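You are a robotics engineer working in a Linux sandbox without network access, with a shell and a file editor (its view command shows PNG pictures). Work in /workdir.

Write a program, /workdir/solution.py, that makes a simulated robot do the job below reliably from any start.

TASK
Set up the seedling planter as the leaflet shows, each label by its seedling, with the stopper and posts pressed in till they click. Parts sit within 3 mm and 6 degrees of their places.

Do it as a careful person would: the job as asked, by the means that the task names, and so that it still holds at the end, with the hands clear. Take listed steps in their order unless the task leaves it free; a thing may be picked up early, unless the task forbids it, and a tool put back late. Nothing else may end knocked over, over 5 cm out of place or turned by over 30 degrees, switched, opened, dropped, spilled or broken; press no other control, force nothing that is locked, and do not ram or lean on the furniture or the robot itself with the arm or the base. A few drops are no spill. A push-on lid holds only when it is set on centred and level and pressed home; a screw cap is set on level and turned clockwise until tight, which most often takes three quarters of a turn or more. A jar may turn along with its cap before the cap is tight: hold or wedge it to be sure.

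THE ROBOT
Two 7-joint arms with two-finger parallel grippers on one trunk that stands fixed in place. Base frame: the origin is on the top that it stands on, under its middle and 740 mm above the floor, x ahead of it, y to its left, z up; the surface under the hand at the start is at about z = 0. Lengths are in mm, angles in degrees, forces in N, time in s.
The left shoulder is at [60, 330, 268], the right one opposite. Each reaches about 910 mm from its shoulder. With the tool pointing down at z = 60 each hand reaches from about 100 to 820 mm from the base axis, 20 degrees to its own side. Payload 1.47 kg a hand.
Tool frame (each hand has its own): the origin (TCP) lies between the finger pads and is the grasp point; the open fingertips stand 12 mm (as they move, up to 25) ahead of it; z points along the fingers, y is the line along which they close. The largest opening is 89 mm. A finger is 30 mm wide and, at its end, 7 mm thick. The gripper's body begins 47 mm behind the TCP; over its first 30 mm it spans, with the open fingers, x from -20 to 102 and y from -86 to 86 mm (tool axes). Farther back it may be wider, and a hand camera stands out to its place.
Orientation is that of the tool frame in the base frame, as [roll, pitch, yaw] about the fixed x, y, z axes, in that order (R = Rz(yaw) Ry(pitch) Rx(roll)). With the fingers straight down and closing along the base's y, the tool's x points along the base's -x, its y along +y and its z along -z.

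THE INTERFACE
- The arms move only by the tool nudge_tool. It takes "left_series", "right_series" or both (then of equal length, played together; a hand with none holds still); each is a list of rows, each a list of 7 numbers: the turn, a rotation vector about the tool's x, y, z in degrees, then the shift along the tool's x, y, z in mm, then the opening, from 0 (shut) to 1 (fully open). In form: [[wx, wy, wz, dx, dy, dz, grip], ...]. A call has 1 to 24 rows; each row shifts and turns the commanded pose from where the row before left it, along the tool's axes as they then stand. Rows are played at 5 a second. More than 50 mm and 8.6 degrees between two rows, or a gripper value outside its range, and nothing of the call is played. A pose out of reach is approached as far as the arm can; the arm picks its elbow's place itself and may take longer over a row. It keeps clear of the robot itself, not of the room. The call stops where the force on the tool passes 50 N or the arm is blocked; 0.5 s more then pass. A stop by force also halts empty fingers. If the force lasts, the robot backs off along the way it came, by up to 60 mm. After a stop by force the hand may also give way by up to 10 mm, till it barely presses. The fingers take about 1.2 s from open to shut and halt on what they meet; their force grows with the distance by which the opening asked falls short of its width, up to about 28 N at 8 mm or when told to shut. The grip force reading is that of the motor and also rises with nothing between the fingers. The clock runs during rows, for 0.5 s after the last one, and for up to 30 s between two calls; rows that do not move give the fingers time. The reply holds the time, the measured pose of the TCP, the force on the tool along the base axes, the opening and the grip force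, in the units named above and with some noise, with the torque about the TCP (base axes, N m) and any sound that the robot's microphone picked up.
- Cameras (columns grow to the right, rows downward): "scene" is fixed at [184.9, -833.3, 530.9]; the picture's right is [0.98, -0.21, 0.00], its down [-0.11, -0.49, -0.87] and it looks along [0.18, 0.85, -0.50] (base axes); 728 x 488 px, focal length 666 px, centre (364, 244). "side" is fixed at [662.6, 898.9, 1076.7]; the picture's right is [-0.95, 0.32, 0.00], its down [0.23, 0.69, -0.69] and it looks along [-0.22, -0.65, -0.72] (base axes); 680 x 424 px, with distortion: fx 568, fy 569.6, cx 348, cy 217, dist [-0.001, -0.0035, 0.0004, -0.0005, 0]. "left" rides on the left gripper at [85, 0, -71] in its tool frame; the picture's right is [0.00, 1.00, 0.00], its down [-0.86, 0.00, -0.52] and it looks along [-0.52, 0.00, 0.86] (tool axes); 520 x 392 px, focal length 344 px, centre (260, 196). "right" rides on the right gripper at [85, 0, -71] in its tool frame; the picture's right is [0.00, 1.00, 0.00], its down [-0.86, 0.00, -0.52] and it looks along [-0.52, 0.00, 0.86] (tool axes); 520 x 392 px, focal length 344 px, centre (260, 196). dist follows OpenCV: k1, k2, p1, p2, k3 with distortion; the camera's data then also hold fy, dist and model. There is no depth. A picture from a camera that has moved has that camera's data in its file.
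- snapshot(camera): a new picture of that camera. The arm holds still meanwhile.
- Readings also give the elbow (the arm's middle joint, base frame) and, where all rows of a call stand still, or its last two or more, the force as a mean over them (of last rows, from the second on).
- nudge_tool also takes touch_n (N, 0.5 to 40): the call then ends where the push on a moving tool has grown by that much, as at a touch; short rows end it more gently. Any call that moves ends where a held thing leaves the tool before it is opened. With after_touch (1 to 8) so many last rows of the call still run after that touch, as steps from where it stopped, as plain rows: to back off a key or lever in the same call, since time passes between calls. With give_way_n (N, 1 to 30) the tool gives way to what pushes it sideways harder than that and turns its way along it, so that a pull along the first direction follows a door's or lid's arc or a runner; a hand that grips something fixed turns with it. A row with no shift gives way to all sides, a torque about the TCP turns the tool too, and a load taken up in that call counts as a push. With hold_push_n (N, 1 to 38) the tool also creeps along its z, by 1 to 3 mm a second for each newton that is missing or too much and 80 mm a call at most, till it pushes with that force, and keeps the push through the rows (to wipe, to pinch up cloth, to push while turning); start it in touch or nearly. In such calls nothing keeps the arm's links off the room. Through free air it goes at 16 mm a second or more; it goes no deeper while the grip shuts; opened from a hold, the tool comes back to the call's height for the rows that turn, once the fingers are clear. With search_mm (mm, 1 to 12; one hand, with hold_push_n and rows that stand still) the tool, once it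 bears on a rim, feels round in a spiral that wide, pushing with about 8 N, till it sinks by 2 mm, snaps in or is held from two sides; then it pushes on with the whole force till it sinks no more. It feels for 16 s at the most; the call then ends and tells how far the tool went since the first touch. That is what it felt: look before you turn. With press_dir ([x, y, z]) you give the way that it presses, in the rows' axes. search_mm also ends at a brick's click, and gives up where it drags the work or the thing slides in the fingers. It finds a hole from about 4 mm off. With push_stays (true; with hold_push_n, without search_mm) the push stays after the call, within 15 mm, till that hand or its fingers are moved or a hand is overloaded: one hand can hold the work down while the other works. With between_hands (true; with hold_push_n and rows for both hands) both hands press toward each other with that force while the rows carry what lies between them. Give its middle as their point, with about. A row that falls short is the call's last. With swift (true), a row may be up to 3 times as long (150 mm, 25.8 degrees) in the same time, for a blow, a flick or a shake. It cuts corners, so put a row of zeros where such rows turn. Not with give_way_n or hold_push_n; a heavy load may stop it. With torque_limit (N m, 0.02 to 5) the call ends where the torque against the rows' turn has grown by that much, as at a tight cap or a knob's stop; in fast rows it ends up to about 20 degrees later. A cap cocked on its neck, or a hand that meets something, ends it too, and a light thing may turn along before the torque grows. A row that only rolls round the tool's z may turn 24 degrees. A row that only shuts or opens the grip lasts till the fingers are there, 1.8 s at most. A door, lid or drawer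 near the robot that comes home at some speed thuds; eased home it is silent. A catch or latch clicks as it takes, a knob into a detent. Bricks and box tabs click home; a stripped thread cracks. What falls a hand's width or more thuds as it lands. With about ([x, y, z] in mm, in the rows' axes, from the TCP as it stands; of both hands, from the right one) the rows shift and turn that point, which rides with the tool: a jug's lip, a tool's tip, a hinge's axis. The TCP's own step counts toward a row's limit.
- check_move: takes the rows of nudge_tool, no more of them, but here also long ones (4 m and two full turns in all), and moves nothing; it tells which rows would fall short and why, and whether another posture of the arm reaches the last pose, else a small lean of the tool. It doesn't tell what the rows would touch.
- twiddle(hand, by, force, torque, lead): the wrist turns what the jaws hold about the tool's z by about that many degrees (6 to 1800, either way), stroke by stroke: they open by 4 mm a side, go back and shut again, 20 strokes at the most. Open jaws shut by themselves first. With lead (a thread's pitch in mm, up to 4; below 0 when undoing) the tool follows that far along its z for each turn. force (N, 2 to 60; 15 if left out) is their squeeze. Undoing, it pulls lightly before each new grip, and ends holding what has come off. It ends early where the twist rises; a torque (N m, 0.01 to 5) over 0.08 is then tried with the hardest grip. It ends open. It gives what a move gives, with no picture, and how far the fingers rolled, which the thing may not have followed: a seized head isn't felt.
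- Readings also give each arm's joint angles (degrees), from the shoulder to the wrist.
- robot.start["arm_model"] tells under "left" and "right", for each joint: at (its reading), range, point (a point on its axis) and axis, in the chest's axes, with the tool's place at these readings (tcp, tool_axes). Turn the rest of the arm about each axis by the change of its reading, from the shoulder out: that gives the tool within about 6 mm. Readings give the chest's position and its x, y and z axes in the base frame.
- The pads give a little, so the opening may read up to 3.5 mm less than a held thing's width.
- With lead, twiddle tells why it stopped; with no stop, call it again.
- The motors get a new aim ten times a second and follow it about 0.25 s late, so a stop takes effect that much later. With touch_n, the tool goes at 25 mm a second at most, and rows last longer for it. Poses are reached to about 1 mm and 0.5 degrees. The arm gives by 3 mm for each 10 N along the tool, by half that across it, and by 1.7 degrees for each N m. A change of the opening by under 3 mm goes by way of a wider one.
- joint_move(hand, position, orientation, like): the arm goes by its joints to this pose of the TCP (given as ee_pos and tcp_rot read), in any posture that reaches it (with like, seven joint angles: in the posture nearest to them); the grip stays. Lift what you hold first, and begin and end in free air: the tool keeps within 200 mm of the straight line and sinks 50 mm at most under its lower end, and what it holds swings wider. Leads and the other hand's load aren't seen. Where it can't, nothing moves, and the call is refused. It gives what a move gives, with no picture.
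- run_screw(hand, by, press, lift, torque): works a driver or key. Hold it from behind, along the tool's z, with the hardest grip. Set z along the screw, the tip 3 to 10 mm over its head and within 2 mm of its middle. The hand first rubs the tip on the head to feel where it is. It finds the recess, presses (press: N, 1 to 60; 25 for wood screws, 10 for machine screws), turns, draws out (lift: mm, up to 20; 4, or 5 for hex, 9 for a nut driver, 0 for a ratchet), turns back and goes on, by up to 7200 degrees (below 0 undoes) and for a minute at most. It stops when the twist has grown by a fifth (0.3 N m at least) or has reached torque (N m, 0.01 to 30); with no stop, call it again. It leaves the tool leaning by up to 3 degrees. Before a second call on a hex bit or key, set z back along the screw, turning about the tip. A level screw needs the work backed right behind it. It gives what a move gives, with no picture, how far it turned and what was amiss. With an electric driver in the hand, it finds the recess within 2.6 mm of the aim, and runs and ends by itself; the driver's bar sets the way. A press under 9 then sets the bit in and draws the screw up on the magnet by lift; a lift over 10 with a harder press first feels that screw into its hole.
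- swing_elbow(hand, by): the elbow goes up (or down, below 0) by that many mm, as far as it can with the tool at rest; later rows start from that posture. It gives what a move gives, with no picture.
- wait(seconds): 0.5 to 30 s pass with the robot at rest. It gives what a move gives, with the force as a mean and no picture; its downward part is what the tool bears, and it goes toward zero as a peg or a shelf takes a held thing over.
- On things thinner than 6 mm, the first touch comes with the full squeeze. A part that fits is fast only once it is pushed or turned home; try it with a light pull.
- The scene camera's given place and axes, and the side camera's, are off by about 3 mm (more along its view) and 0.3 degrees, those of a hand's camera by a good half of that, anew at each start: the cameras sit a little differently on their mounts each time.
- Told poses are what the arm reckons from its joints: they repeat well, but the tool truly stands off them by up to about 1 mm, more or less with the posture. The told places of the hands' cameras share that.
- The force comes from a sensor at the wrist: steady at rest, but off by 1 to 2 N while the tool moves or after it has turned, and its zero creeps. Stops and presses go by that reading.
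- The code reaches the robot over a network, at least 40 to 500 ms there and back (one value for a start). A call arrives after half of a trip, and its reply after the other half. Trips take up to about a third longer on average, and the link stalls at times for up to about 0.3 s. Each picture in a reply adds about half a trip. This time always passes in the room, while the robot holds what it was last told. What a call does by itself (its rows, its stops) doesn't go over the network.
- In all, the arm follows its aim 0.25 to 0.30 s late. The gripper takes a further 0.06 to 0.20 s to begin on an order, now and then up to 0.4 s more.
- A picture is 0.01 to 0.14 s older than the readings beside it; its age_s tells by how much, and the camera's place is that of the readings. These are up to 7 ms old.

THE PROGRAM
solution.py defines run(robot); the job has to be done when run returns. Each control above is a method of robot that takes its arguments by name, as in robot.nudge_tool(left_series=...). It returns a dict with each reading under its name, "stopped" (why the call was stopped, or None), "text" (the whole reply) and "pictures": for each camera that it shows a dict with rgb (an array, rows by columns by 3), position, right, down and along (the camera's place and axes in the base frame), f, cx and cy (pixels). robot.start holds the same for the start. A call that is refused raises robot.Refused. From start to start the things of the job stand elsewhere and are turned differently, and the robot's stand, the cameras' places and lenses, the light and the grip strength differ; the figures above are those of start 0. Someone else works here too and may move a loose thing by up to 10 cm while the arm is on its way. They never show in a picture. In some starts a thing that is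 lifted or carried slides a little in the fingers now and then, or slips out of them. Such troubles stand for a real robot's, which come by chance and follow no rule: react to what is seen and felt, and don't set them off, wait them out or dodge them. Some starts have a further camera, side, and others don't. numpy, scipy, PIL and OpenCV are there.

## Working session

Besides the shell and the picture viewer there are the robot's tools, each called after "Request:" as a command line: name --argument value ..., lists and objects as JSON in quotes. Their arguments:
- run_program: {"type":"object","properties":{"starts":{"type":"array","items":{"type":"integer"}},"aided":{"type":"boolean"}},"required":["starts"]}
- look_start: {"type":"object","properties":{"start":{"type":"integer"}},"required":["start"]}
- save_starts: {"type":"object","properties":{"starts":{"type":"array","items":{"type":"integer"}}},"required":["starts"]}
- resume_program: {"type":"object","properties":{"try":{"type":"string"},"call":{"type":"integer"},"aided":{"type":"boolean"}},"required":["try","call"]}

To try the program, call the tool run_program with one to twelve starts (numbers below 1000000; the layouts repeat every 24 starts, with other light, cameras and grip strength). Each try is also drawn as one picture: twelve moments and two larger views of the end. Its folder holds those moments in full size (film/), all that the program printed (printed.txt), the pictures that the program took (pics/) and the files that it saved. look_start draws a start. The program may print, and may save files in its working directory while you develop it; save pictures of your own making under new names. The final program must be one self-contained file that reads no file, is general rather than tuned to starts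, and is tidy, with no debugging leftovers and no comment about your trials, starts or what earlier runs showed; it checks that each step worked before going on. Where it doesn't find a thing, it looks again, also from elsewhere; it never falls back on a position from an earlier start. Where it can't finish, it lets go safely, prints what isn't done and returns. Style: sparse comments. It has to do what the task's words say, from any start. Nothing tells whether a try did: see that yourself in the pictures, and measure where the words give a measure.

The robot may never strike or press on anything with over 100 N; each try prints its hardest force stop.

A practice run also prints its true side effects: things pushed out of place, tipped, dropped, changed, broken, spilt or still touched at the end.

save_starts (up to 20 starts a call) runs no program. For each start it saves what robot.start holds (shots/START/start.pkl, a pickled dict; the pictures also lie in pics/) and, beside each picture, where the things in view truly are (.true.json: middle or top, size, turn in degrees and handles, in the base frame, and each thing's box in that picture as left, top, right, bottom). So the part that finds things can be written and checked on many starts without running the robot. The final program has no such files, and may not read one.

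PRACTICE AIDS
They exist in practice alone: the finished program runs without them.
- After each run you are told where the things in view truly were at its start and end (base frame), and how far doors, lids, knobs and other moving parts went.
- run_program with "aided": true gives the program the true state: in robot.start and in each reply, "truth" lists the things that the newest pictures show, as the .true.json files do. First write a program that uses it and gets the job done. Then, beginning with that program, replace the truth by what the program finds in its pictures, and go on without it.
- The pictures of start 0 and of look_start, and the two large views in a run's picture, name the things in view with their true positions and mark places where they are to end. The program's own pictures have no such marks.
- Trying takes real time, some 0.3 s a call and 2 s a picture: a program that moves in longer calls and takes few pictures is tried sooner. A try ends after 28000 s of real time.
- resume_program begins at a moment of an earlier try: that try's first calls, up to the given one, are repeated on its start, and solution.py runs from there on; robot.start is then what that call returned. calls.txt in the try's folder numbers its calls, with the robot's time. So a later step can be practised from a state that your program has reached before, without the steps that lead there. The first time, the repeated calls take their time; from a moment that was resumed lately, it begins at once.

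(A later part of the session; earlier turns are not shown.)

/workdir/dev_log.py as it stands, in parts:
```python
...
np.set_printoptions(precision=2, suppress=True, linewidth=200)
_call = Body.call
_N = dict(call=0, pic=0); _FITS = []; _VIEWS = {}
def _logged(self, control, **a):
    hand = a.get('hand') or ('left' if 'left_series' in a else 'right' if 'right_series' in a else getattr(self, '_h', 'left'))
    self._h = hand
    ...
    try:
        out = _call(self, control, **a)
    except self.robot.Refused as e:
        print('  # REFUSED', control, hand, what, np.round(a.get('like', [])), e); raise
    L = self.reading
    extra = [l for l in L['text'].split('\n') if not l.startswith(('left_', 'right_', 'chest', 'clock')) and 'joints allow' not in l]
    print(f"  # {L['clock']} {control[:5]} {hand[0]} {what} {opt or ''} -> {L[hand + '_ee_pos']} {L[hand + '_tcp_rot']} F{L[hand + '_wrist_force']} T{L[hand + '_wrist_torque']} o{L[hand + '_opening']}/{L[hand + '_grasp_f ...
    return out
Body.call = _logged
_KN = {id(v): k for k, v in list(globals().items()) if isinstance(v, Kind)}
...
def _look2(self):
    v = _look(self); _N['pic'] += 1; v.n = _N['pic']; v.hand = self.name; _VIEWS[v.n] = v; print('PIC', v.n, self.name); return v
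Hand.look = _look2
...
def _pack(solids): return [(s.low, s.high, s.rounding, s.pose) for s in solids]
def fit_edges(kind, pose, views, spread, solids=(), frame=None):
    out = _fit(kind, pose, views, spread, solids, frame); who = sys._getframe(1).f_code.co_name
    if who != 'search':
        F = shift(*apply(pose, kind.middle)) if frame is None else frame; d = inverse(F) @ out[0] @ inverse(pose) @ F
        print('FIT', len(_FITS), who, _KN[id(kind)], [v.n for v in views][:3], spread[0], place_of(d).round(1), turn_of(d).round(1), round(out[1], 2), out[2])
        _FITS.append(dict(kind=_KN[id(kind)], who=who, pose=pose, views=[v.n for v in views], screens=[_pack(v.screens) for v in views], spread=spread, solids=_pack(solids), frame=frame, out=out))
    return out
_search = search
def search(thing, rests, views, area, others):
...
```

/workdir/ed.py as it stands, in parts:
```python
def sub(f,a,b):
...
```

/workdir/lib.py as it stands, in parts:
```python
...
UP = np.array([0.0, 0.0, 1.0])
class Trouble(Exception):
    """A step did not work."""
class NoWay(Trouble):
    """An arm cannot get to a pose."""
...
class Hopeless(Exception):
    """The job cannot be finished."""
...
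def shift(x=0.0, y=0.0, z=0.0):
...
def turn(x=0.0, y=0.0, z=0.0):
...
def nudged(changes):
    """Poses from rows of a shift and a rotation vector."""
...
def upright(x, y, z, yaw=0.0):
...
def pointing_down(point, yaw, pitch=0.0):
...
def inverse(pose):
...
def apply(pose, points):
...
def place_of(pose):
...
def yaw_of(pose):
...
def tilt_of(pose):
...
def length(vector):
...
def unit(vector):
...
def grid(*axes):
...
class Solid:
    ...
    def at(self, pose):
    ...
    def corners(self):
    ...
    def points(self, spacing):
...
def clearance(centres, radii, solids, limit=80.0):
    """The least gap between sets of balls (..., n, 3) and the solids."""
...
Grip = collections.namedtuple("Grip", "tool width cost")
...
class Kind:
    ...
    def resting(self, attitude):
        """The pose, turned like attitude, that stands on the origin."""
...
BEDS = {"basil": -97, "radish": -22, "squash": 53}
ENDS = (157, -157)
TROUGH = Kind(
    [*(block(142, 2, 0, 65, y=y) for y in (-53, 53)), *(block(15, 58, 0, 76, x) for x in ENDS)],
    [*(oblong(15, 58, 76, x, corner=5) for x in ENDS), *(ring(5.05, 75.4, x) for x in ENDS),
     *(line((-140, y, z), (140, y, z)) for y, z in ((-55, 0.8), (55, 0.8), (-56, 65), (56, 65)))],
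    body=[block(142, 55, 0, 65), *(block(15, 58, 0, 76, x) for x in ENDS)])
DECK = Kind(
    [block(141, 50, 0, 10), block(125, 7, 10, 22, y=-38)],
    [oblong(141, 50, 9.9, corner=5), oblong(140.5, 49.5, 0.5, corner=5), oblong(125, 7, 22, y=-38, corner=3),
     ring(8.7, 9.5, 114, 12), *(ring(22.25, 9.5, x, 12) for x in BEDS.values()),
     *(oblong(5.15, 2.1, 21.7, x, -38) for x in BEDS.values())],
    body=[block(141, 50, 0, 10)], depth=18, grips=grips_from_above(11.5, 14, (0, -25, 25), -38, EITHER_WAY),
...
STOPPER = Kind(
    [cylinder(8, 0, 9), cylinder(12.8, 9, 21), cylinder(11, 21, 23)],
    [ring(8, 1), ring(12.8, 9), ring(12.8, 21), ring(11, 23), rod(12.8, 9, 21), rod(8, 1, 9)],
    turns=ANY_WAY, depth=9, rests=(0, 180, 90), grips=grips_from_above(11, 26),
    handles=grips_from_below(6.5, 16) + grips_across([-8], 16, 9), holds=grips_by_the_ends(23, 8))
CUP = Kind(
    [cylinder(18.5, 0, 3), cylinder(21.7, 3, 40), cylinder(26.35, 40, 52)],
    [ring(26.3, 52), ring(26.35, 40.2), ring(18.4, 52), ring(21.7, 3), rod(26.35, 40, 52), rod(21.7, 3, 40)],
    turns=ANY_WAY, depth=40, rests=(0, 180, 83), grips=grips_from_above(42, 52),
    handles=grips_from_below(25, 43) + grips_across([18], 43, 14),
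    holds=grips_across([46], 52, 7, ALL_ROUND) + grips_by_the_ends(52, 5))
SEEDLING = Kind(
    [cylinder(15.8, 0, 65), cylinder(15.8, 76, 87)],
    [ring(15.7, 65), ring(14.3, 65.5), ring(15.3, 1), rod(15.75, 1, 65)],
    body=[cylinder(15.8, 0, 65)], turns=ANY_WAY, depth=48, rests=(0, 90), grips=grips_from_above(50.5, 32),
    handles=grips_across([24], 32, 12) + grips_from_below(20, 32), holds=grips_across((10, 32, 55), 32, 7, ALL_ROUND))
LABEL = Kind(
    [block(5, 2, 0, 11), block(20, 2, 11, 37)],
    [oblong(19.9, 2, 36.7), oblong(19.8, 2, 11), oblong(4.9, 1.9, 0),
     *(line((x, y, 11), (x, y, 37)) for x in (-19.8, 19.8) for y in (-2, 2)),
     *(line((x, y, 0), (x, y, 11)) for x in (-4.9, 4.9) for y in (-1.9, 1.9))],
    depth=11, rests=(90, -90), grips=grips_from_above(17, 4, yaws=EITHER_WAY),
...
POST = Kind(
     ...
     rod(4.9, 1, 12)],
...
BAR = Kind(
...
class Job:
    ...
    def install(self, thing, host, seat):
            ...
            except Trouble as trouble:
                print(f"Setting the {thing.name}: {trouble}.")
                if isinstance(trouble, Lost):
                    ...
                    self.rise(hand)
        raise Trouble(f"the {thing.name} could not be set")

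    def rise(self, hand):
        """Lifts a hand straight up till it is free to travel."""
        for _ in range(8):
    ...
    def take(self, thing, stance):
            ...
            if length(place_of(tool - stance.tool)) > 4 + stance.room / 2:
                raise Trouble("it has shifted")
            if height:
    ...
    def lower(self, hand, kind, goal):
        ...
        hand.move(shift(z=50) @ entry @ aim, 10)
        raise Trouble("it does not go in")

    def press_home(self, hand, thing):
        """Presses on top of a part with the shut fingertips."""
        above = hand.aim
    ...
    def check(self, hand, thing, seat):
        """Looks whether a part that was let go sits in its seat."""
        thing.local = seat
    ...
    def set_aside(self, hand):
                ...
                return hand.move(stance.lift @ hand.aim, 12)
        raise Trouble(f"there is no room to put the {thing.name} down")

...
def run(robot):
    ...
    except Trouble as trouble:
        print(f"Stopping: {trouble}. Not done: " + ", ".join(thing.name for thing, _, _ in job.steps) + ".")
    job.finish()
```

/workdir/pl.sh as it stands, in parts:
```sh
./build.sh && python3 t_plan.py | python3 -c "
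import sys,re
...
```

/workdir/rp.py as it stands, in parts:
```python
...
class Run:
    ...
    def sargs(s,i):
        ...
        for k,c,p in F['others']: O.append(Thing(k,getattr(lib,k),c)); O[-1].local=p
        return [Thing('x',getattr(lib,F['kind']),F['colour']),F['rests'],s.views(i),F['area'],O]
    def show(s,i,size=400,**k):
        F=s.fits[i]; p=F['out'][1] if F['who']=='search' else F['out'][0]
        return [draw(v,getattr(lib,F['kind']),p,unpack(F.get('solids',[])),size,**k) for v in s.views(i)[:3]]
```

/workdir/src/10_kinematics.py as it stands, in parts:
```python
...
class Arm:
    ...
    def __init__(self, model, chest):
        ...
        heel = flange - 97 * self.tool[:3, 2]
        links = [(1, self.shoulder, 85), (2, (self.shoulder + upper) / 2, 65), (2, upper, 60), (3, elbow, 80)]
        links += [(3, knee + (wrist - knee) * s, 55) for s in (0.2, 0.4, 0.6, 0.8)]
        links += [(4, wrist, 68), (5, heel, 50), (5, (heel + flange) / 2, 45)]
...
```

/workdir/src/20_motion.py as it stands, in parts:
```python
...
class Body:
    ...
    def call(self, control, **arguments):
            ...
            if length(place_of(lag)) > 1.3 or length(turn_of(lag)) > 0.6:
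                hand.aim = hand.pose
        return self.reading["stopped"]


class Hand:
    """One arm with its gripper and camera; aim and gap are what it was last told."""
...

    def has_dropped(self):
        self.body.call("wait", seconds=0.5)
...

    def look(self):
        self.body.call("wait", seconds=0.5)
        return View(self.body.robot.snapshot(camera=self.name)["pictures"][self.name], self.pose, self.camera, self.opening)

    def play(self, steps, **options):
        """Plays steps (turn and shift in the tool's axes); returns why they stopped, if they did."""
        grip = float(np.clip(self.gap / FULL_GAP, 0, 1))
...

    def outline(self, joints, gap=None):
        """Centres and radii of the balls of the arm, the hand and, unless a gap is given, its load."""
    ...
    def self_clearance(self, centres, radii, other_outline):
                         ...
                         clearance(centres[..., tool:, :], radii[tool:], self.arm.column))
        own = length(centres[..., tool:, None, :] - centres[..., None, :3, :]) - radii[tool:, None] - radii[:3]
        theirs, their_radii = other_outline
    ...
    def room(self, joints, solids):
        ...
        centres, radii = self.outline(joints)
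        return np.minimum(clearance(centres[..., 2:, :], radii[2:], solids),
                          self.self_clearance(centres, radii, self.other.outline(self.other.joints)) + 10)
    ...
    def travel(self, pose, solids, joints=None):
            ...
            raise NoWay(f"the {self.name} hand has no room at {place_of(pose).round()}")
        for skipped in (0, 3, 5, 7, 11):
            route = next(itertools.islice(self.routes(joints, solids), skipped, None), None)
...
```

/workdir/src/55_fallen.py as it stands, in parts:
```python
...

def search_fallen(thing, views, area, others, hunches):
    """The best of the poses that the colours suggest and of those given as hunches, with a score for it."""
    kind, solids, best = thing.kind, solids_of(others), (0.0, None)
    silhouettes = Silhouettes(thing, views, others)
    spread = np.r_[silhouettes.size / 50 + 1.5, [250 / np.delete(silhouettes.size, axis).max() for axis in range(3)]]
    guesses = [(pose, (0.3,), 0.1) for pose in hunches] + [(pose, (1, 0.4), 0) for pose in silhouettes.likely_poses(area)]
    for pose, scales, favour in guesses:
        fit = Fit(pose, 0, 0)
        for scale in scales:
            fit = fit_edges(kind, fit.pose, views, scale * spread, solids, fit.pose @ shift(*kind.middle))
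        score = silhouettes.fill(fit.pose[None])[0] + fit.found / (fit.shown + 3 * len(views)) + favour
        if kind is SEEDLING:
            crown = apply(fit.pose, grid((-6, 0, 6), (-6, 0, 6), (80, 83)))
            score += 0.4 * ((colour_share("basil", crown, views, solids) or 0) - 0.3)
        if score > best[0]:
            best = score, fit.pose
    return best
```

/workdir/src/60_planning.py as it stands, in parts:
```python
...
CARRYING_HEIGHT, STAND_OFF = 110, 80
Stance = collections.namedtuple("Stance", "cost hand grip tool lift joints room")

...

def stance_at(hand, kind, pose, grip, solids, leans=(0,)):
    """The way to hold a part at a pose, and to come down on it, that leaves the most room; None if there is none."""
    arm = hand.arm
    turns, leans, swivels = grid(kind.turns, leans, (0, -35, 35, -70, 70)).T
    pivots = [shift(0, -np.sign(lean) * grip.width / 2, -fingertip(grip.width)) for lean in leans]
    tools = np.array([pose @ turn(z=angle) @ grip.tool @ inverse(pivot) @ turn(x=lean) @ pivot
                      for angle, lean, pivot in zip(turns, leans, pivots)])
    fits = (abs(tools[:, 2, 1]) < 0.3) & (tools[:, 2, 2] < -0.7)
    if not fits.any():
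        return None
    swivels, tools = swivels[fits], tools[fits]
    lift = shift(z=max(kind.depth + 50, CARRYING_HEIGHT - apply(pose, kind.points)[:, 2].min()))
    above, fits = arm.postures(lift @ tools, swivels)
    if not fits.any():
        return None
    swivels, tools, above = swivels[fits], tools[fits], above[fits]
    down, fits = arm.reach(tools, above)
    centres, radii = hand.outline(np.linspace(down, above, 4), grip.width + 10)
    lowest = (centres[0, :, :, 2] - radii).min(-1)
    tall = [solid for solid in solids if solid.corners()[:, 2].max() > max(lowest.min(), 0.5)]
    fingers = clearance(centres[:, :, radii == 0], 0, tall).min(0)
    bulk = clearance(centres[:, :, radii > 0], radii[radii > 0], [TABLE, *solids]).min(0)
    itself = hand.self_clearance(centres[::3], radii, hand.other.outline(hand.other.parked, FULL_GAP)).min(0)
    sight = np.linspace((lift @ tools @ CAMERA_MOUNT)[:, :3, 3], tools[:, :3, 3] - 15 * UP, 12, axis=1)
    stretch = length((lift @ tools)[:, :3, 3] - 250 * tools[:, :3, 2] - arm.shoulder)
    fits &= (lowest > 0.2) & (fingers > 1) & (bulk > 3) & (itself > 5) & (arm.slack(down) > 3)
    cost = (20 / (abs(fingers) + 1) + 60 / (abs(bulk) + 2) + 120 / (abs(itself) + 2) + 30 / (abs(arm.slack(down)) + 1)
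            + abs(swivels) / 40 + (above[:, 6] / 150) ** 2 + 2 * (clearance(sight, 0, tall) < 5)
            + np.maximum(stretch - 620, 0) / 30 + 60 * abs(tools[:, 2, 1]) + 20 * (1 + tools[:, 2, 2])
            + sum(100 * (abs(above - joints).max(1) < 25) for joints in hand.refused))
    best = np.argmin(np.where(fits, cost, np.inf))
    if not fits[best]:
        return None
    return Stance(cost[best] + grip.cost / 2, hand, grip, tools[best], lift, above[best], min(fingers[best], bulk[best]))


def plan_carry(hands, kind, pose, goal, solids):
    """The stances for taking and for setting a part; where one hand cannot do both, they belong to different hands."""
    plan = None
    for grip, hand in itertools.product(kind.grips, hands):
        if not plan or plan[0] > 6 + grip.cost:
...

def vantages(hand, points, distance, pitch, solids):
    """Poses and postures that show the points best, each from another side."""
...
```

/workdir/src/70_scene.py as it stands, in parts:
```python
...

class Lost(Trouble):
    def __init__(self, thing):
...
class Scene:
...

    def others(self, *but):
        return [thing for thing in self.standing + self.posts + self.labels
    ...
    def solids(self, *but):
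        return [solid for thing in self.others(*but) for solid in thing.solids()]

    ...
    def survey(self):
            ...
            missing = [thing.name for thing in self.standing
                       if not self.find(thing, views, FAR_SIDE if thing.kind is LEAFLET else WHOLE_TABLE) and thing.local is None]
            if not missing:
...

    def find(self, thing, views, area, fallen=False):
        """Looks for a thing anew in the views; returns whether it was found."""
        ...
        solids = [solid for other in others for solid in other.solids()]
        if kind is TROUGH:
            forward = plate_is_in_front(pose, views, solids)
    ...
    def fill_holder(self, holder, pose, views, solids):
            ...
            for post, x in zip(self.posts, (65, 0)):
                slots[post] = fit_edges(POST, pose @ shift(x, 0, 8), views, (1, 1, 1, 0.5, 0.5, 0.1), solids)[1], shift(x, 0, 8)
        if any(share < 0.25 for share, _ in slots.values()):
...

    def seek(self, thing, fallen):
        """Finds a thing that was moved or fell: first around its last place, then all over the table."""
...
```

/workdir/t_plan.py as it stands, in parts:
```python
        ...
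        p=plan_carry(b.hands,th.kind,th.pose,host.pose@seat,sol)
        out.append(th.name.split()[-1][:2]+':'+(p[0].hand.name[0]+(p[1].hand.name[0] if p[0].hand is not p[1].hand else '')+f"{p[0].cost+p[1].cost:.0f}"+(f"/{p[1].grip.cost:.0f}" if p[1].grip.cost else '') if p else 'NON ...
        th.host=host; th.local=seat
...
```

```bash
cd /workdir && export OMP_NUM_THREADS=1 && cat > t2.py <<'E'
from ed import sub
f='src/55_fallen.py'
s=open(f).read(); a=s.index('def search_fallen')
s=s[:a]+'''def search_fallen(thing, views, area, others, hunches):
    """The best of the poses that the colours suggest and of those given as hunches, with a score for it."""
    kind, solids, fits = thing.kind, solids_of(others), []
    silhouettes = Silhouettes(thing, views, others)
    spread = np.r_[silhouettes.size / 50 + 1.5, [250 / np.delete(silhouettes.size, axis).max() for axis in range(3)]]
    for pose in [*hunches, *silhouettes.likely_poses(area)]:
        for scale in (0.3, 0.2) if len(fits) < len(hunches) else (1, 0.4):
            fit = fit_edges(kind, pose, views, scale * spread, solids, pose @ shift(*kind.middle))
            pose = fit.pose
        fits.append(fit)
    poses, found, shown = map(np.array, zip(*fits))
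    fills = silhouettes.fill(poses)
    ranks = fills + (found - 0.35 * shown) / (found.max() + 10) + 0.1 * (np.arange(len(fits)) < len(hunches))
    firm = solids_of(other for other in others if kind not in (CUP, SEEDLING) or other.kind not in (DECK, CUP))
    for i, pose in enumerate(poses):
        ranks[i] += 0.1 * clearance(apply(pose, kind.points)[:, None], 0, firm, 0.0).mean()
        if kind is SEEDLING:
            ranks[i] += 0.5 * (colour_share("basil", apply(pose, grid((-6, 0, 6), (-6, 0, 6), (80, 83))), views, solids) or 0)
    best = ranks.argmax()
    pose = poses[best]
    if kind.round and 5 < tilt_of(pose) < 175:
        pose = pose @ turn(z=np.degrees(np.arctan2(pose[2, 1], pose[2, 0])))
    return fills[best] + found[best] / (shown[best] + 5), pose
'''
open(f,'w').write(s)

f='src/10_kinematics.py'
sub(f,'''        links = [(1, self.shoulder, 85), (2, (self.shoulder + upper) / 2, 65), (2, upper, 60), (3, elbow, 80)]
''','''        hub = self.shoulder + 70 * self.axes[1] * np.sign(np.cross(UP, wrist - self.shoulder) @ self.axes[1])
        links = [(1, self.shoulder, 85), (1, hub, 80), (2, (self.shoulder + upper) / 2, 65), (2, upper, 60), (3, elbow, 80)]
''')
f='src/20_motion.py'
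sub(f,'centres[..., None, :3, :]) - radii[tool:, None] - radii[:3]','centres[..., None, :4, :]) - radii[tool:, None] - radii[:4]')
sub(f,'clearance(centres[..., 2:, :], radii[2:], solids)','clearance(centres[..., 3:, :], radii[3:], solids)')
sub(f,'''                hand.aim = hand.pose
        return self.reading["stopped"]''','''                hand.aim = hand.pose
        for hand in self.hands:
            if hand.held and hand.opening < hand.width - min(5, hand.width / 2):
                raise Lost(hand.let_go(), "slipped out")
        return self.reading["stopped"]''')
s=open(f).read(); a=s.index('    def has_dropped'); b=s.index('    def play(')
s=s[:a]+'''    def look(self):
        self.body.call("wait", seconds=0.5)
        self.body.call("snapshot", camera=self.name)
        return View(self.body.reading["pictures"][self.name], self.pose, self.camera, self.opening)

'''+s[b:]
open(f,'w').write(s)
sub(f,'''    def outline(self''','''    def grasp(self, thing, width):
        self.set_gap(0)
        if abs(self.opening - width) > min(3.5, width / 2):
            self.set_gap(max(self.opening, width) + 12)
            raise Lost(thing, "is not between the fingers")
        thing.rest_on(self)
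        self.held, self.hold, self.width = thing, thing.local, width

    def let_go(self, host=None):
        thing, self.held, self.aim = self.held, None, self.pose
        if thing.host is self:
            thing.rest_on(host)
        self.set_gap(self.opening + 11)
        return thing

    def press(self, force):
        self.play([[0] * 6] * 6, hold_push_n=force, give_way_n=3, press_dir=(-self.aim[2, :3]).tolist())
        self.aim = self.pose

    def outline(self''')
sub(f,'for skipped in (0, 3, 5, 7, 11):','for skipped in (0, 4, 9):')

f='src/60_planning.py'
s=open(f).read(); a=s.index('def stance_at'); b=s.index('def vantages')
s=s[:a]+'''def stance_at(hand, kind, pose, grip, solids, leans=(0,)):
    """The way to hold a part at a pose, and to come down on it, that leaves the most room; None if there is none."""
    arm = hand.arm
    pivots = [(lean, shift(0, -np.sign(lean) * grip.width / 2, -fingertip(grip.width))) for lean in leans]
    tools = np.array([pose @ turn(z=angle) @ grip.tool @ inverse(pivot) @ turn(x=lean) @ pivot
                      for angle in kind.turns for lean, pivot in pivots])
    balls = hand_balls(grip.width + 8)
    lowest = (tools[:, 2, :3] @ balls[:, :3].T - balls[:, 3]).min(1) + tools[:, 2, 3]
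    tools, lowest = (part[(tools[:, 2, 2] < -0.68) & (lowest > 0.2)] for part in (tools, lowest))
    if not len(tools):
        return None
    ways = UP - tools[:, 2:3, 1] * tools[:, :3, 1]
    height = max(kind.depth + 50, CARRYING_HEIGHT - apply(pose, kind.points)[:, 2].min())
    lifts = nudged(np.c_[height * ways / ways[:, 2:], 0 * ways])
    path = np.array([tools + (lifts @ tools - tools) * share for share in (0, 0.1, 0.25, 0.5, 0.75, 1)])
    centres, radii = balls[:, :3] @ np.swapaxes(path[..., :3, :3], -1, -2) + path[..., None, :3, 3], balls[:, 3]
    tall = [solid for solid in solids if solid.corners()[:, 2].max() > lowest.min()]
    fingers = clearance(centres[:, :, radii == 0], 0, tall).min(0)
    sight = np.linspace((lifts @ tools @ CAMERA_MOUNT)[:, :3, 3], tools[:, :3, 3] - 15 * UP, 12, axis=1)
    awkward = (20 / (abs(fingers) + 0.5) + 2 * (clearance(sight, 0, tall) < 5)
               + 60 * abs(tools[:, 2, 1]) + 20 * (1 + tools[:, 2, 2]))
    if not (fingers > 1).any():
        return None
    which, swivels = grid(np.flatnonzero(fingers > 1), (0, -35, 35, -70, 70)).astype(int).T
    tools, lifts = tools[which], lifts[which]
    above, reached = arm.postures(lifts @ tools, swivels)
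    down, arrived = arm.reach(tools, above)
    centres, radii = hand.outline(np.linspace(down, above, 4), grip.width + 10)
    bulk = clearance(centres[:, :, radii > 0], radii[radii > 0], [TABLE, *solids]).min(0)
    itself = hand.self_clearance(centres[::3], radii, hand.other.outline(hand.other.parked, FULL_GAP)).min(0)
    stretch = length((lifts @ tools)[:, :3, 3] - 250 * tools[:, :3, 2] - arm.shoulder)
    cost = (awkward[which] + 60 / (abs(bulk) + 2) + 120 / (abs(itself) + 2) + 30 / (abs(arm.slack(down)) + 1)
            + abs(swivels) / 40 + (above[:, 6] / 150) ** 2 + (stretch - 560).clip(0) / 40 + reluctance(hand, above))
    cost[~(reached & arrived & (bulk > 3) & (itself > 5) & (arm.slack(down) > 3))] = np.inf
    best = cost.argmin()
    if np.isinf(cost[best]):
        return None
    room = min(fingers[which[best]], bulk[best])
    return Stance(cost[best] + grip.cost / 2, hand, grip, tools[best], lifts[best], above[best], room)


def reluctance(hand, postures):
    """A cost for postures like those that the robot has refused."""
    places = hand.arm.pose(postures)[..., :3, 3]
    return sum(100 * (abs(postures - joints).max(-1) < 25) + 30 * (length(places - place_of(hand.arm.pose(joints))) < 70)
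               for joints in hand.refused)


def plan_carry(hands, kind, pose, goal, solids):
    """The stances for taking and for setting a part.

    Where one hand cannot do both, they belong to different hands; where the part can only be got out of a tight
    spot, there is none for setting it.
    """
    plan, leans = None, (0, -10, 10) if kind in (BAR, DECK) else (0,)
    for grip, hand in itertools.product(kind.grips, hands):
        if not plan or plan[0] > 6 + grip.cost:
            take = stance_at(hand, kind, pose, grip, solids, leans)
            leave = take and stance_at(hand, kind, goal, grip, solids)
            plan = cheapest([plan, leave and (take.cost + leave.cost, take, leave)])
    for hand in hands if not plan or plan[0] > 40 else ():
        take = cheapest(stance_at(hand, kind, pose, grip, solids) for grip in kind.handles)
        leave = take and cheapest(stance_at(hand.other, kind, goal, grip, solids) for grip in kind.grips)
        plan = cheapest([plan, leave and (take.cost + leave.cost + 20, take, leave)])
    if not plan:
        take = cheapest(stance_at(hand, kind, pose, grip, solids, (0,) if kind.round else (0, -12, 12))
                        for grip, hand in itertools.product(kind.holds, hands))
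        return take, None
    return plan[1:]


def plan_meeting(giver, thing, grips, solids):
    """Where the giver should offer what it holds, the taker's tool against that, and both arms' postures."""
    taker, kind, choices = giver.other, thing.kind, []
    takings = np.array([turn(z=angle) @ grip.tool for grip in grips for angle in kind.turns if angle % 90 == 0])
    for place, rise, spin in itertools.product(MEETING_PLACES, (90, 45), range(0, 360, 45)):
        offered = shift(*place * [1, giver.side, 1]) @ turn(x=rise * giver.side) @ turn(z=spin)
        giving = offered @ inverse(thing.local)
        own = giver.posture_for(giving, solids)
        if own is None:
            continue
        theirs, their_radii = giver.outline(own, giver.opening + 10)
        waiting, reached = taker.arm.postures(offered @ takings @ shift(z=-STAND_OFF), np.zeros(len(takings)))
        closed, arrived = taker.arm.reach(offered @ takings, waiting)
        centres, radii = taker.outline(closed, grips[0].width + 16)
        girths = radii[:, None] + their_radii
        apart = (length(centres[:, :, None] - theirs) - girths)[:, girths > 0].min(1)
        room = np.minimum(clearance(*taker.outline(waiting, FULL_GAP), solids + STAND), apart)
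        for i in np.flatnonzero(reached & arrived & (room > 10) & (taker.arm.slack(closed) > 4)):
            cost = 300 / room[i] + place[2] / 50 + strain(giver, own) + strain(taker, waiting[i])
            choices.append((cost, giving, own, takings[i], waiting[i]))
    if not choices:
        raise NoWay("the hands cannot meet")
    return cheapest(choices)[1:]


def strain(hand, joints):
    return 60 / hand.arm.slack(joints) + max(joints[3] - 125, 0) / 2 + abs(joints[4:]).sum() / 100 + reluctance(hand, joints)


'''+s[b:]
s=s.replace('Stance = coll','MEETING_PLACES = np.array([(420, 0, 230), (450, 0, 330), (400, -120, 330), (400, 120, 330), (480, 0, 430)])\nStance = coll')
open(f,'w').write(s)

f='src/70_scene.py'
s=open(f).read(); a=s.index('class Lost'); b=s.index('    def others(')
s=s[:a].rstrip()+'''
SEARCH_SPOTS = grid((180, 470), (-480, -170, 170, 480), [0])


class Scene:
    def __init__(self, hands):
        self.hands = hands
        trough = Thing("trough", TROUGH, "clay")
        deck = Thing("deck", DECK, "white", trough, shift(z=58))
        stopper = Thing("stopper", STOPPER, "blue", deck, shift(114, 12, 1))
        cups = [Thing("net cup", CUP, "black", deck, shift(x, 12, -30)) for x in BEDS.values()]
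        seedlings = [Thing(f"{plant} seedling", SEEDLING, plant, cup, shift(z=4)) for plant, cup in zip(BEDS, cups)]
        self.labels = [Thing(f"{plant} label", LABEL, plant, deck, shift(x, -38, 11)) for plant, x in BEDS.items()]
        self.posts = [Thing("post", POST, "metal", trough, shift(x, 0, 64)) for x in ENDS]
        bar = Thing("light bar", BAR, "white", trough, shift(z=223.5))
        self.parts = [deck, stopper, *cups, *seedlings, *self.labels, *self.posts, bar]
        self.standing = [Thing("leaflet", LEAFLET, "white"), trough, deck, bar, Thing("label holder", LABEL_HOLDER, "wood"),
                         Thing("post holder", POST_HOLDER, "wood"), stopper, *cups, *seedlings]

'''+s[b:]
s=s.replace('return [solid for thing in self.others(*but) for solid in thing.solids()]','return solids_of(self.others(*but))')
s=s.replace('if not self.find(thing, views, FAR','if not self.find_standing(thing, views, FAR')
a=s.index('    def find(self'); b=s.index('        if kind is TROUGH:')
s=s[:a]+'''    def find_standing(self, thing, views, area):
        """Looks in the views for a thing that stands on the table; returns whether it was found."""
        others = [other for other in self.others(thing) if not thing.carries(other)]
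        kind, solids = thing.kind, solids_of(others)
        score, pose = search_standing(thing, views, area, others)
        if score < 0.78:
            return False
'''+s[b:]
s=s.replace('(1, 1, 1, 0.5, 0.5, 0.1), solids)[1]','(1, 1, 1, 0.5, 0.5, 0.1), solids).share')
a=s.index('    def seek(')
s=s[:a]+'''    def seek(self, thing):
        """Finds a thing that was moved or fell, and whatever else has left its place near it."""
        last = place_of(thing.pose) * [1, 1, 0]
        for spot in [last, *sorted(SEARCH_SPOTS, key=lambda spot: length(spot - last))]:
            views = self.look_over(spot + grid((-120, 0, 120), (-120, 0, 120), [20]), 440)
            area = spot[:2] - 280, spot[:2] + 280
            self.review([other for other in self.others() if other.carries(thing)], views)
            if views and self.find_again(thing, views, area):
                return self.review(self.others(thing), views)
        raise Hopeless(f"the {thing.name} cannot be found")

    def look_over(self, points, distance):
        """Views of the points from three sides."""
        views = []
        hands = sorted(self.hands, key=lambda hand: length(hand.arm.shoulder - points.mean(0)) + 300 * bool(hand.held))
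        for farther, hand in itertools.product((0, 60, 120), hands):
            if len(views) < 2:
                if not hand.held:
                    hand.set_gap(FULL_GAP)
                views += self.look_at(hand, points, distance + farther, 0 if hand.held else 8, 3)
        return views

    def review(self, things, views):
        for thing in things:
            fit = fit_edges(thing.kind, thing.pose, views, standing_spread(thing.kind, 1), self.solids(thing))
            if fit.shown > 12 and fit.share < 0.4:
                self.find_again(thing, views, (thing.pose[:2, 3] - 220, thing.pose[:2, 3] + 220))

    def find_again(self, thing, views, area):
        """Looks for a thing in the views, then from close by; returns whether it was found."""
        if thing not in self.parts:
            return self.find_standing(thing, views, (area[0] - 100, area[1] + 100))
        kind, others = thing.kind, [other for other in self.others(thing) if not thing.carries(other)]
        hunches = [part.goal for part in self.parts if part.kind is kind and (part is thing or part.host is not part.base)]
        hunches += [pose for pose in (thing.taken_from, thing.pose) if pose is not None]
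        score, pose = search_fallen(thing, views, area, others, hunches)
        if score < 0.65:
            return False
        middle = apply(pose, kind.middle)[:2]
        views = self.look_over(apply(pose, kind.points), 240 + 0.7 * kind.radius) or views
        reach = kind.radius + 20
        score, pose = search_fallen(thing, views, (middle - reach, middle + reach), others, hunches, [pose])
        if score < 0.8:
            return False
        thing.host, thing.local, thing.fallen = None, pose, True
        if thing.is_seated():
            thing.rest_on(thing.base)
        return True

    def measure(self, thing, views):
        """Refines the pose of a thing, and of what carries it, from close by."""
        kind, solids = thing.kind, self.solids(thing)
        if thing.host and kind is not DECK:
            self.measure(thing.host, views)
            fit = fit_edges(kind, thing.pose, views, (0.5, 0.5, 0.3, 0.5, 0.5, 1), self.solids(thing))
            if fit.share > 0.4:
                thing.pose = fit.pose
            return
        for sideways in (2, 8):
            spread = standing_spread(kind, sideways)
            if thing.fallen and not thing.host:
                spread = sideways / 2, sideways / 2, 0.5, 0.5, 0.5, spread[5]
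            fit = fit_edges(kind, thing.pose, views, spread, solids)
            if fit.shown < 8 and sideways == 2:
                return
            if fit.share > 0.5 and fit.found >= 6:
                base = thing.host or thing
                base.pose = fit.pose @ inverse(thing.pose) @ base.pose
                return
        raise Lost(thing)

    def measure_load(self, hand, view):
        """Finds how a part sits in the fingers, in which it may have slid."""
        thing, pads = hand.held, view.tool @ shift(z=15)
        steady, slid = (fit_edges(thing.kind, view.tool @ hand.hold, [view], spread, self.solids(), pads)
                        for spread in ((0.6, 0.6, 0.6, 0.5, 0.5, 0.4), (2, 1, 5, 3, 6, 2)))
        apart = length(apply(slid.pose, thing.kind.points) - apply(steady.pose, thing.kind.points)).max()
        margin = 0 if apart > 2.2 else 0.1
        has_slid = slid.found >= max(steady.found * (1 + margin), 6) and slid.share > steady.share + margin
        thing.local = inverse(view.tool) @ (slid if has_slid else steady).pose
        if has_slid:
            hand.hold = thing.local
'''
open(f,'w').write(s)
f='src/55_fallen.py'
sub(f,'others, hunches):','others, hunches, guesses=()):')
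sub(f,'[*hunches, *silh','[*hunches, *guesses, *silh')
E
python3 t2.py; cat > src/80_job.py <<'E'
# ---------------------------------------------------------------- the job

CLICKING, WIDE = (STOPPER, POST), (DECK, BAR)


def pecks(kind, lap):
    """Sideways offsets, in the seat's axes, at which to feel for a hole; wider with each lap."""
    radius = 1.1 * (1 + (lap - 1) % 3)
    if kind is BAR:
        around = [(-1.4 * radius, 0), (1.4 * radius, 0), (0, -radius), (0, radius)]
    else:
        around = [(radius * np.cos(angle), radius * np.sin(angle)) for angle in np.radians(range(30 * (lap % 2), 360, 60))]
    return [(0, 0), *(around if lap else ())]


class Job:
    def __init__(self, robot):
        self.body = Body(robot)
        self.hands = self.body.hands
        self.scene = Scene(self.hands)
        self.done = set()

    def left_to_do(self):
        return [part for part in self.scene.parts if part not in self.done or part.host is not part.base]

    def work(self):
        scene = self.scene
        for hand in self.hands:
            hand.glide(shift(z=max(380 - hand.aim[2, 3], 0)) @ hand.aim, 45)
        self.withdraw()
        scene.survey()
        for _ in range(2 * len(scene.parts)):
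            if not self.left_to_do():
                scene.review(scene.others(), scene.look_over(apply(scene.parts[0].pose, TROUGH.points), 450))
            if not self.left_to_do():
                return
            part = self.left_to_do()[0]
            self.install(part)
            self.done.add(part)
            print(f"The {part.name} is in place.")

    def install(self, thing):
        clicks, laps, lost = self.body.clicks, itertools.count(), []
        for _ in range(14):
            try:
                for hand in self.hands:
                    self.rise(hand)
                while lost:
                    self.scene.seek(lost[-1])
                    lost.pop()
                if thing.host is thing.base and (thing.kind not in CLICKING or self.body.clicks > clicks):
                    return
                if thing.host not in self.hands:
                    self.fetch(thing)
                self.put(thing, next(laps))
            except Trouble as trouble:
                print(f"Setting the {thing.name}: {trouble}.")
                if isinstance(trouble, Lost) and trouble.thing not in lost:
                    lost.append(trouble.thing)
        raise Hopeless(f"the {thing.name} could not be set")

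    def rise(self, hand):
        """Lifts a hand straight up till it is free to travel."""
        for _ in range(8):
            if clearance(*hand.outline(hand.joints), self.scene.obstacles()) > 12:
                break
            hand.glide(shift(z=30) @ hand.aim, 8)

    def fetch(self, thing):
        scene = self.scene
        take, leave = plan_carry(self.hands, thing.kind, thing.pose, thing.goal, scene.solids(thing))
        if not take:
            raise Hopeless(f"no hand has room to take the {thing.name}")
        if leave and thing.kind in WIDE:
            self.measure_trough(leave.hand, thing.base)
        self.take(thing, take)
        if not leave or (leave.hand is not take.hand and not self.hand_over(thing, leave.grip)):
            raise Lost(self.set_aside(take.hand), "was laid down for a better grip")

    def measure_trough(self, hand, trough):
        """Looks at the trough from its sides, as a wide part hides it from above."""
        self.scene.measure(trough, self.scene.look_at(hand, apply(trough.pose, grid(ENDS, (-50, 0, 50), [76])), 380, 0, 2))

    def take(self, thing, stance):
        hand, scene, width = stance.hand, self.scene, stance.grip.width
        grip, way = inverse(thing.pose) @ stance.tool, unit(place_of(stance.lift))
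        by_the_edges = thing.kind is LABEL and width > 10
        hand.set_gap(width + 2 * np.clip(stance.room / 2 + 2, 3, 5 if by_the_edges else 9))
        scene.go(hand, stance.lift @ stance.tool, stance.joints)
        for height in (35, 0):
            before = thing.pose
            scene.measure(thing, [scene.look(hand)])
            if thing.kind.round:
                thing.pose = thing.pose @ turn(z=yaw_of(inverse(thing.pose) @ before))
            tool = thing.pose @ grip
            if length(place_of(tool - stance.tool)) > 4 + stance.room / 2:
                raise Trouble("it has shifted")
            if height:
                hand.move(shift(*(height + 30) * way) @ tool, 20)
                hand.move(shift(*height * way) @ tool, 5, touch_n=5)
        near = shift(*18 * way)
        aim = inverse(near) @ hand.settle(near @ tool, -way) if stance.room < 4 or thing.kind is BAR else tool
        hand.move(near @ aim, 5, touch_n=5)
        hand.glide(shift(*-3 * by_the_edges * way) @ aim, 2 if by_the_edges else 4, touch_n=3)
        if place_of(hand.pose - tool) @ way > 4:
            raise Lost(thing, "is out of the fingers' reach")
        thing.taken_from = thing.pose
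        thing.pose = shift(*tool[:3, 1] * (place_of(hand.pose - tool) @ tool[:3, 1])) @ thing.pose
        hand.grasp(thing, width)
        hand.move(shift(*20 * way) @ hand.aim, 4)
        hand.move(stance.lift @ tool, 15)

    def hand_over(self, thing, grip):
        """Passes a part that lay the wrong way up to the other hand, which takes it by its top; returns whether it did."""
        giver, taker, scene = thing.host, thing.host.other, self.scene
        scene.look(giver)
        taker.set_gap(grip.width + 16)
        for _ in range(4):
            with contextlib.suppress(NoWay):
                giving, giver_joints, tool, taker_joints = plan_meeting(giver, thing, [grip], scene.obstacles())
                scene.go(giver, giving, giver_joints)
                taker.travel(thing.pose @ tool @ shift(z=-STAND_OFF), scene.obstacles(), taker_joints)
                break
        else:
            return False
        fingers = [finger.at(giver.pose) for finger in finger_solids(giver.opening)]
        try:
            for distance, spread in ((40, 2), (0, 1)):
                if distance:
                    scene.look(giver)
                fit = fit_edges(thing.kind, thing.pose, [taker.look()], [spread] * 3 + [spread / 2] * 3, fingers)
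                if fit.share > 0.4:
                    thing.pose = fit.pose
                taker.move(thing.pose @ tool @ shift(z=-distance), 5, touch_n=5)
            taker.grasp(thing, grip.width)
            giver.let_go()
        except Trouble:
            if thing.host not in self.hands:
                raise
        finally:
            taker.glide(taker.aim @ shift(z=-STAND_OFF - thing.kind.height / 2 - 20), 10)
        thing.host.other.park(scene.obstacles())
        return thing.host is taker

    def put(self, thing, lap):
        hand, scene, kind = thing.host, self.scene, thing.kind
        if lap and kind in WIDE:
            self.measure_trough(hand, thing.base)
        stance = stance_at(hand, kind, thing.goal, Grip(inverse(thing.local), hand.width, 0), scene.solids())
        if not stance or lap % 5 == 4:
            raise Lost(self.set_aside(hand), "was laid down for a better grip")
        spin = turn(z=15 * round(yaw_of(inverse(thing.goal) @ stance.tool @ thing.local) / 15))
        scene.go(hand, stance.lift @ stance.tool, stance.joints)
        scene.measure(thing.base, [scene.look(hand)])
        if length(place_of(thing.goal @ spin @ inverse(thing.local) - stance.tool)) > max(stance.room, 12):
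            raise Trouble("it or its place has shifted")
        clicks = self.body.clicks
        if not any(self.lower(hand, thing.goal @ spin, offset) for offset in pecks(kind, lap)):
            hand.move(shift(z=40) @ hand.aim, 10)
            raise Trouble("it does not go in")
        for force in (10, 16) if kind in CLICKING else ():
            if self.body.clicks == clicks:
                hand.press(force)
        hand.let_go()
        hand.move(stance.lift @ hand.aim, 12)
        if kind in CLICKING and self.body.clicks == clicks:
            self.press_home(hand, thing)
        self.check(hand, thing)

    def lower(self, hand, goal, offset):
        """Lowers the held part into its seat; returns whether it went in, and lifts it off again if not."""
        thing, kind, clicks = hand.held, hand.held.kind, self.body.clicks
        tool, entry = shift(*goal[:3, :2] @ offset) @ goal @ inverse(thing.local), shift(z=kind.depth + 3)
        if hand.aim[2, 3] > (entry @ tool)[2, 3] + 20:
            hand.move(shift(z=20) @ entry @ tool, 15)
        hand.glide(shift(z=-6) @ inverse(entry) @ hand.settle(entry @ tool), 2.5, touch_n=4)
        if self.body.clicks > clicks or (kind not in CLICKING and -3.5 < hand.pose[2, 3] - tool[2, 3] < 2):
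            return True
        self.scene.look(hand)
        for _ in range(3):
            *aside, high = place_of(thing.pose - goal)
            if length(aside) > 4.5 or not -3.5 < high < (5 if kind in WIDE else kind.depth - 3):
                break
            if high < max(5, kind.depth / 4):
                return True
            hand.press(7)
            hand.glide(shift(z=goal[2, 3] - thing.pose[2, 3] - 3) @ hand.aim, 2.5, touch_n=3)
        hand.move(shift(z=(entry @ goal)[2, 3] + 10 - thing.pose[2, 3]) @ hand.aim, 4)
        self.scene.look(hand)
        return False

    def press_home(self, hand, thing):
        """Presses on top of a part with the shut fingertips."""
        above = hand.aim
        top = pointing_down(apply(thing.goal, UP * thing.kind.height), yaw_of(above)) @ shift(z=-fingertip(0))
        hand.set_gap(0)
        hand.move(shift(z=10) @ top, 10)
        hand.glide(shift(z=-6) @ top, 2, touch_n=4)
        if abs(hand.pose[2, 3] - top[2, 3] - 1) < 5:
            hand.press(30)
        hand.move(above, 10)

    def check(self, hand, thing):
        """Looks whether a part that was let go sits in its seat."""
        scene, views = self.scene, [self.scene.look(hand)]
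        thing.pose = thing.goal
        with contextlib.suppress(Lost):
            scene.measure(thing.base, [] if thing.kind in WIDE else views)
        fit = fit_edges(thing.kind, thing.goal, views, (0.8, 0.8, 3, 1.5, 1.5, 1), scene.solids(thing), thing.goal)
        thing.pose = fit.pose
        if fit.share < 0.45 or not thing.is_seated():
            raise Lost(thing, "does not look seated")
        thing.host, thing.local = thing.base, thing.seat

    def set_aside(self, hand):
        """Lays what a hand holds on a clear part of the table, and returns it."""
        thing, scene = hand.held, self.scene
        kind, grip = thing.kind, Grip(inverse(thing.local), hand.width, 0)
        solids = scene.solids() + STAND + hand.arm.column + [solid.at(scene.parts[0].base.pose) for solid in TROUGH.body]
        spots = [upright(x, y, 0, yaw) for x, y, yaw in grid(range(200, 561, 40), range(-480, 481, 40), range(0, 360, 45))]
        for drop, attitude in itertools.product((1, 8, 20), [*(turn(x=tilt) for tilt in kind.rests), thing.taken_from]):
            poses = shift(z=drop) @ spots @ kind.resting(attitude)
            room = clearance(np.array([apply(pose, kind.points) for pose in poses]), 0, solids)
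            for i in np.argsort(length(poses[:, :2, 3] - [380, 200 * hand.side]) / 10 - room)[:24:3]:
                stance = room[i] > 5 and stance_at(hand, kind, poses[i], grip, scene.solids())
                if stance:
                    scene.go(hand, stance.lift @ stance.tool, stance.joints)
                    hand.glide(shift(z=-drop - 3) @ stance.tool, 4, touch_n=3)
                    hand.let_go()
                    hand.move(stance.lift @ hand.aim, 8)
                    return thing
        raise Trouble(f"there is no room to put the {thing.name} down")

    def withdraw(self):
        for hand in sorted(self.hands, key=lambda hand: -hand.side * hand.pose[1, 3]):
            with contextlib.suppress(Trouble):
                self.rise(hand)
                if hand.held:
                    self.set_aside(hand)
            with contextlib.suppress(Trouble):
                hand.park(self.scene.obstacles())


def run(robot):
    job = Job(robot)
    try:
        job.work()
    except (Hopeless, Trouble) as trouble:
        print(f"Stopping: {trouble}.")
    job.withdraw()
    missing = ", ".join(part.name for part in job.left_to_do())
    print(f"Not done: {missing}." if missing else "The planter is set up.")
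E
cat > t2.py <<'E'
from ed import sub
f='dev_log.py'
sub(f,"hand = a.get('hand') or","hand = a.get('hand') or a.get('camera') or")
sub(f,'''    try:
        out = _call(self, control, **a)
    except self.robot.Refused as e:
        print('  # REFUSED', control, hand, what, np.round(a.get('like', [])), e); raise
    L = self.reading
''','''    try:
        L = getattr(self.real, control)(**a)
    except self.real.Refused as e:
        print('  # REFUSED', control, hand, what, np.round(a.get('like', [])), e); raise
    _N['call'] += 1
    if control == 'snapshot' and 'heard' not in L['text']: return L
''')
sub(f,'''    return out
Body.call = _logged''','''    return L
class _Proxy:
    def __init__(self, real): self.real, self.start, self.Refused, self._h = real, real.start, real.Refused, 'left'
    def __getattr__(self, control): return lambda **a: _logged(self, control, **a)''')
sub(f,"_call = Body.call\n","")
sub(f,"print('PIC', v.n, self.name)","v.truth = self.body.reading.get('truth'); v.gap = self.opening; print('PIC', v.n, self.name, 'call', _N['call'])")
sub(f,"if who != 'search':","if not who.startswith('search'):")
sub(f,"        print('FIT', len","        if who != 'review' or (out.shown > 12 and out.share < 0.5): print('FIT', len")
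sub(f,"round(out[1], 2), out[2])","round(out.share, 2), out.found)")
sub(f,"frame=frame, out=out","frame=frame, out=tuple(out)")
s=open(f).read(); a=s.index('_search = search')
s=s[:a]+'''def _searching(inner):
    def outer(thing, views, area, others, *more):
        out = inner(thing, views, area, others, *more)
        print('SEARCH', len(_FITS), thing.name, [v.n for v in views][:3], round(out[0], 2), *([apply(out[1], thing.kind.middle).round(), round(yaw_of(out[1])), round(tilt_of(out[1]))] if out[0] else []),
              *{str((t['centre'], t['yaw'], t['tilt'])) for v in views for t in v.truth or () if more and t['name'].endswith(thing.name)})
        _FITS.append(dict(who=inner.__name__, name=thing.name, kind=_KN[id(thing.kind)], colour=thing.colour, more=more, area=area, views=[v.n for v in views], screens=[_pack(v.screens) for v in views], others=[(_KN[id(o.kind)], o.colour, o.pose) for o in others], out=out))
        return out
    return outer
search_standing, search_fallen = _searching(search_standing), _searching(search_fallen)
_lower = Job.lower
def _lower2(self, hand, goal, offset):
    print('LOWER', _KN[id(hand.held.kind)], hand.name, np.round(offset, 1), place_of(goal).round(1), 'tool', (place_of(goal @ inverse(hand.held.local)) + UP * hand.camera.table).round(1)); return _lower(self, hand, goal, offset)
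Job.lower = _lower2
_plan = plan_carry
def plan_carry(hands, kind, pose, goal, solids):
    out = _plan(hands, kind, pose, goal, solids)
    print('PLAN', len(_FITS), _KN[id(kind)], *[s and f"{s.hand.name} c{s.cost:.0f} g{[g is s.grip for g in kind.holds].index(True)} w{s.grip.width} r{s.room:.0f} t{180 - tilt_of(s.tool):.0f}" for s in out])
    _FITS.append(dict(who='plan', kind=_KN[id(kind)], pose=pose, goal=goal, solids=_pack(solids)))
    return out
_run = run
def run(robot):
    try: _run(_Proxy(robot))
    except Exception: print('EXC', traceback.format_exc())
    pickle.dump(dict(fits=_FITS, views={n: dict(hand=v.hand, tool=v.tool, mount=v.camera.mount, tint=v.camera.tint, gap=v.gap, truth=v.truth) for n, v in _VIEWS.items()}), open('log.pkl', 'wb'))
    print(' ' * 3000)
'''
open(f,'w').write(s)
f='t_plan.py'
sub(f,"if p else 'NONE'","if p[1] else 'NONE'")
f='rp.py'
sub(f,"F['rests'],s.views(i),F['area'],O]","s.views(i),F['area'],O,*F.get('more',[])]")
sub(f,"F['who']=='search'","F['who'].startswith('search')")
E
python3 t2.py; ./build.sh dev_log.py; cat t_find.py; grep -h snapshot runs/011_start31/calls.txt | head -2; (python3 t_plan.py 0 & python3 t_plan.py 1; wait) 2>&1 | sort -n | cut -c1-150
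```

```text
from data import *
import sys
AREA=((-150,-850),(850,850))
if __name__=='__main__':
 for run in RUNS[int(sys.argv[1])::2]:
  VS=[v for v in views(run) if v.tag=='survey']; t0=time.time(); T=all_true(VS); out=[]; F=[]
  for name,col in [('leaflet','white'),('planter trough','clay'),('planter deck','white'),('grow light bar','white'),('label holder','wood'),('post holder','wood')]+[('net cup','black')]*4+[('filler stopper','blue')]+[(n+' seedling',n) for n in BEDS]:
    ts=[t for t in T if t.name==name]; th=Thing(name,ts[0].kind,col)
    known=STAND+[s for t in F if t.colour==col or t.kind is LEAFLET for s in t.solids()]
    sc,p=search(th,[(0,0)]+[(180,0)]*(th.kind is STOPPER),VS,AREA,F)
    s=name.split()[0][0]+name.split()[-1][:3]+f':{sc:.2f}'
    if p is not None:
        t=min(ts,key=lambda t:length(place_of(t.pose)[:2]-place_of(p)[:2]))
        s+=f"/{length(place_of(t.pose)-place_of(p)):.0f}"+(f"/{wrap(yaw_of(p)-yaw_of(t.pose)):.0f}" if not th.kind.round else '')
        th.pose=p; F.append(th)
    out.append(s)
  print(run[9:],' '.join(out),round(time.time()-t0),flush=True)
9 14.9 s snapshot
12 18.8 s snapshot
0 de:l8 st:l21/8 cu:l10 cu:r22/8 cu:r11 se:r12 se:r8 se:r10 la:r11 la:r11 la:r11 po:l8 po:l6 ba:r8 7
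1 de:l19/8 st:l11 cu:l12 cu:r11 cu:r23/8 se:r10 se:r7 se:r10 la:r12 la:r11 la:r11 po:l7 po:l6 ba:r8 6
2 de:l25 st:lr17 cu:l10 cu:r13 cu:r24/8 se:r10 se:r9 se:l8 la:r13 la:r11 la:r11 po:l7 po:l7 ba:l10 9
3 de:l10 st:l10 cu:l15 cu:l22/8 cu:l12 se:l8 se:l20/8 se:l8 la:l16 la:l14 la:l13 po:l7 po:l8 ba:l38/15 11
4 de:l20/8 st:l17 cu:l12 cu:r10 cu:r33/15 se:l9 se:r9 se:l8 la:r13 la:r12 la:r11 po:l7 po:l6 ba:l10 7
5 de:l9 st:l26/8 cu:r10 cu:r32/15 cu:r20/8 se:r8 se:r8 se:r9 la:r12 la:r12 la:r12 po:l10 po:l6 ba:l13 8
6 de:l14 st:l11 cu:l21/8 cu:r30/8 cu:l18 se:r13 se:r11 se:r8 la:r12 la:r11 la:r11 po:l9 po:l7 ba:r9 8
7 de:l9 st:l10 cu:r22/8 cu:r10 cu:r15 se:r18/8 se:r9 se:l8 la:r12 la:r12 la:r13 po:l7 po:l6 ba:r9 7
8 de:l22 st:l12 cu:r13 cu:r10 cu:r34/15 se:r8 se:r7 se:r18/8 la:r12 la:r12 la:r12 po:l9 po:l7 ba:l45/16 10
9 de:l23 st:l32/15 cu:r10 cu:r20/8 cu:r10 se:r7 se:r8 se:r12 la:r12 la:r12 la:r12 po:l11 po:l6 ba:r12 7
10 de:l8 st:l11 cu:r18 cu:r10 cu:r16 se:r10 se:r11 se:r8 la:r12 la:r12 la:r12 po:l10 po:l7 ba:r16 7
11 de:r22/8 st:l34/15 cu:r10 cu:r32/15 cu:r13 se:r15 se:r26/8 se:r9 la:r12 la:r12 la:r12 po:l7 po:l8 ba:l8 10
12 de:l9 st:l10 cu:l21 cu:l22/8 cu:r13 se:l8 se:r10 se:l8 la:r15 la:r13 la:r11 po:l7 po:l6 ba:r23/8 11
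13 de:l25 st:l13 cu:r13 cu:r24/8 cu:r23/8 se:r33/15 se:r8 se:r14 la:r12 la:r12 la:r12 po:l7 po:l8 ba:r10 10
14 de:l20/8 st:lr12 cu:r14 cu:r11 cu:r25/8 se:r8 se:r8 se:r11 la:r12 la:r12 la:r12 po:l11 po:l6 ba:r47/16 11
15 de:l13 st:l11 cu:l14 cu:l18 cu:r25/8 se:l10 se:l8 se:l7 la:r14 la:l12 la:r11 po:l7 po:l6 ba:r15 9
16 de:l13 st:l10 cu:l12 cu:l12 cu:r13 se:l8 se:r9 se:r8 la:l15 la:l13 la:r11 po:l8 po:l7 ba:l44/15 8
17 de:l9 st:l11 cu:r18 cu:r12 cu:l13 se:l7 se:r13 se:l7 la:r15 la:l12 la:r11 po:l7 po:l6 ba:l24 8
18 de:l16 st:l25/8 cu:r10 cu:r15 cu:r11 se:r13 se:r10 se:r8 la:r12 la:r12 la:r12 po:l10 po:l6 ba:l7 7
19 de:r27 st:r23 cu:r31/8 cu:r12 cu:r12 se:r18/8 se:r8 se:r11 la:r12 la:r13 la:r13 po:r10 po:l7 ba:r19/8 10
20 de:l13 st:l11 cu:l17 cu:r16 cu:r24/8 se:l9 se:l9 se:l9 la:l19 la:l17 la:r13 po:l7 po:l7 ba:l11 8
21 de:l7 st:l34/15 cu:r12 cu:l16 cu:r23/8 se:r30/8 se:r12 se:r20/8 la:r12 la:r12 la:r11 po:l8 po:l9 ba:r28 12
22 de:l10 st:l34/15 cu:r10 cu:r15 cu:r22/8 se:r11 se:r8 se:r9 la:r12 la:r12 la:r12 po:l11 po:l6 ba:r13 7
23 de:r11 st:r33/15 cu:r22/8 cu:l11 cu:r13 se:r11 se:r8 se:r10 la:r15 la:r13 la:r15 po:r21/8 po:l7 ba:r7 9
```

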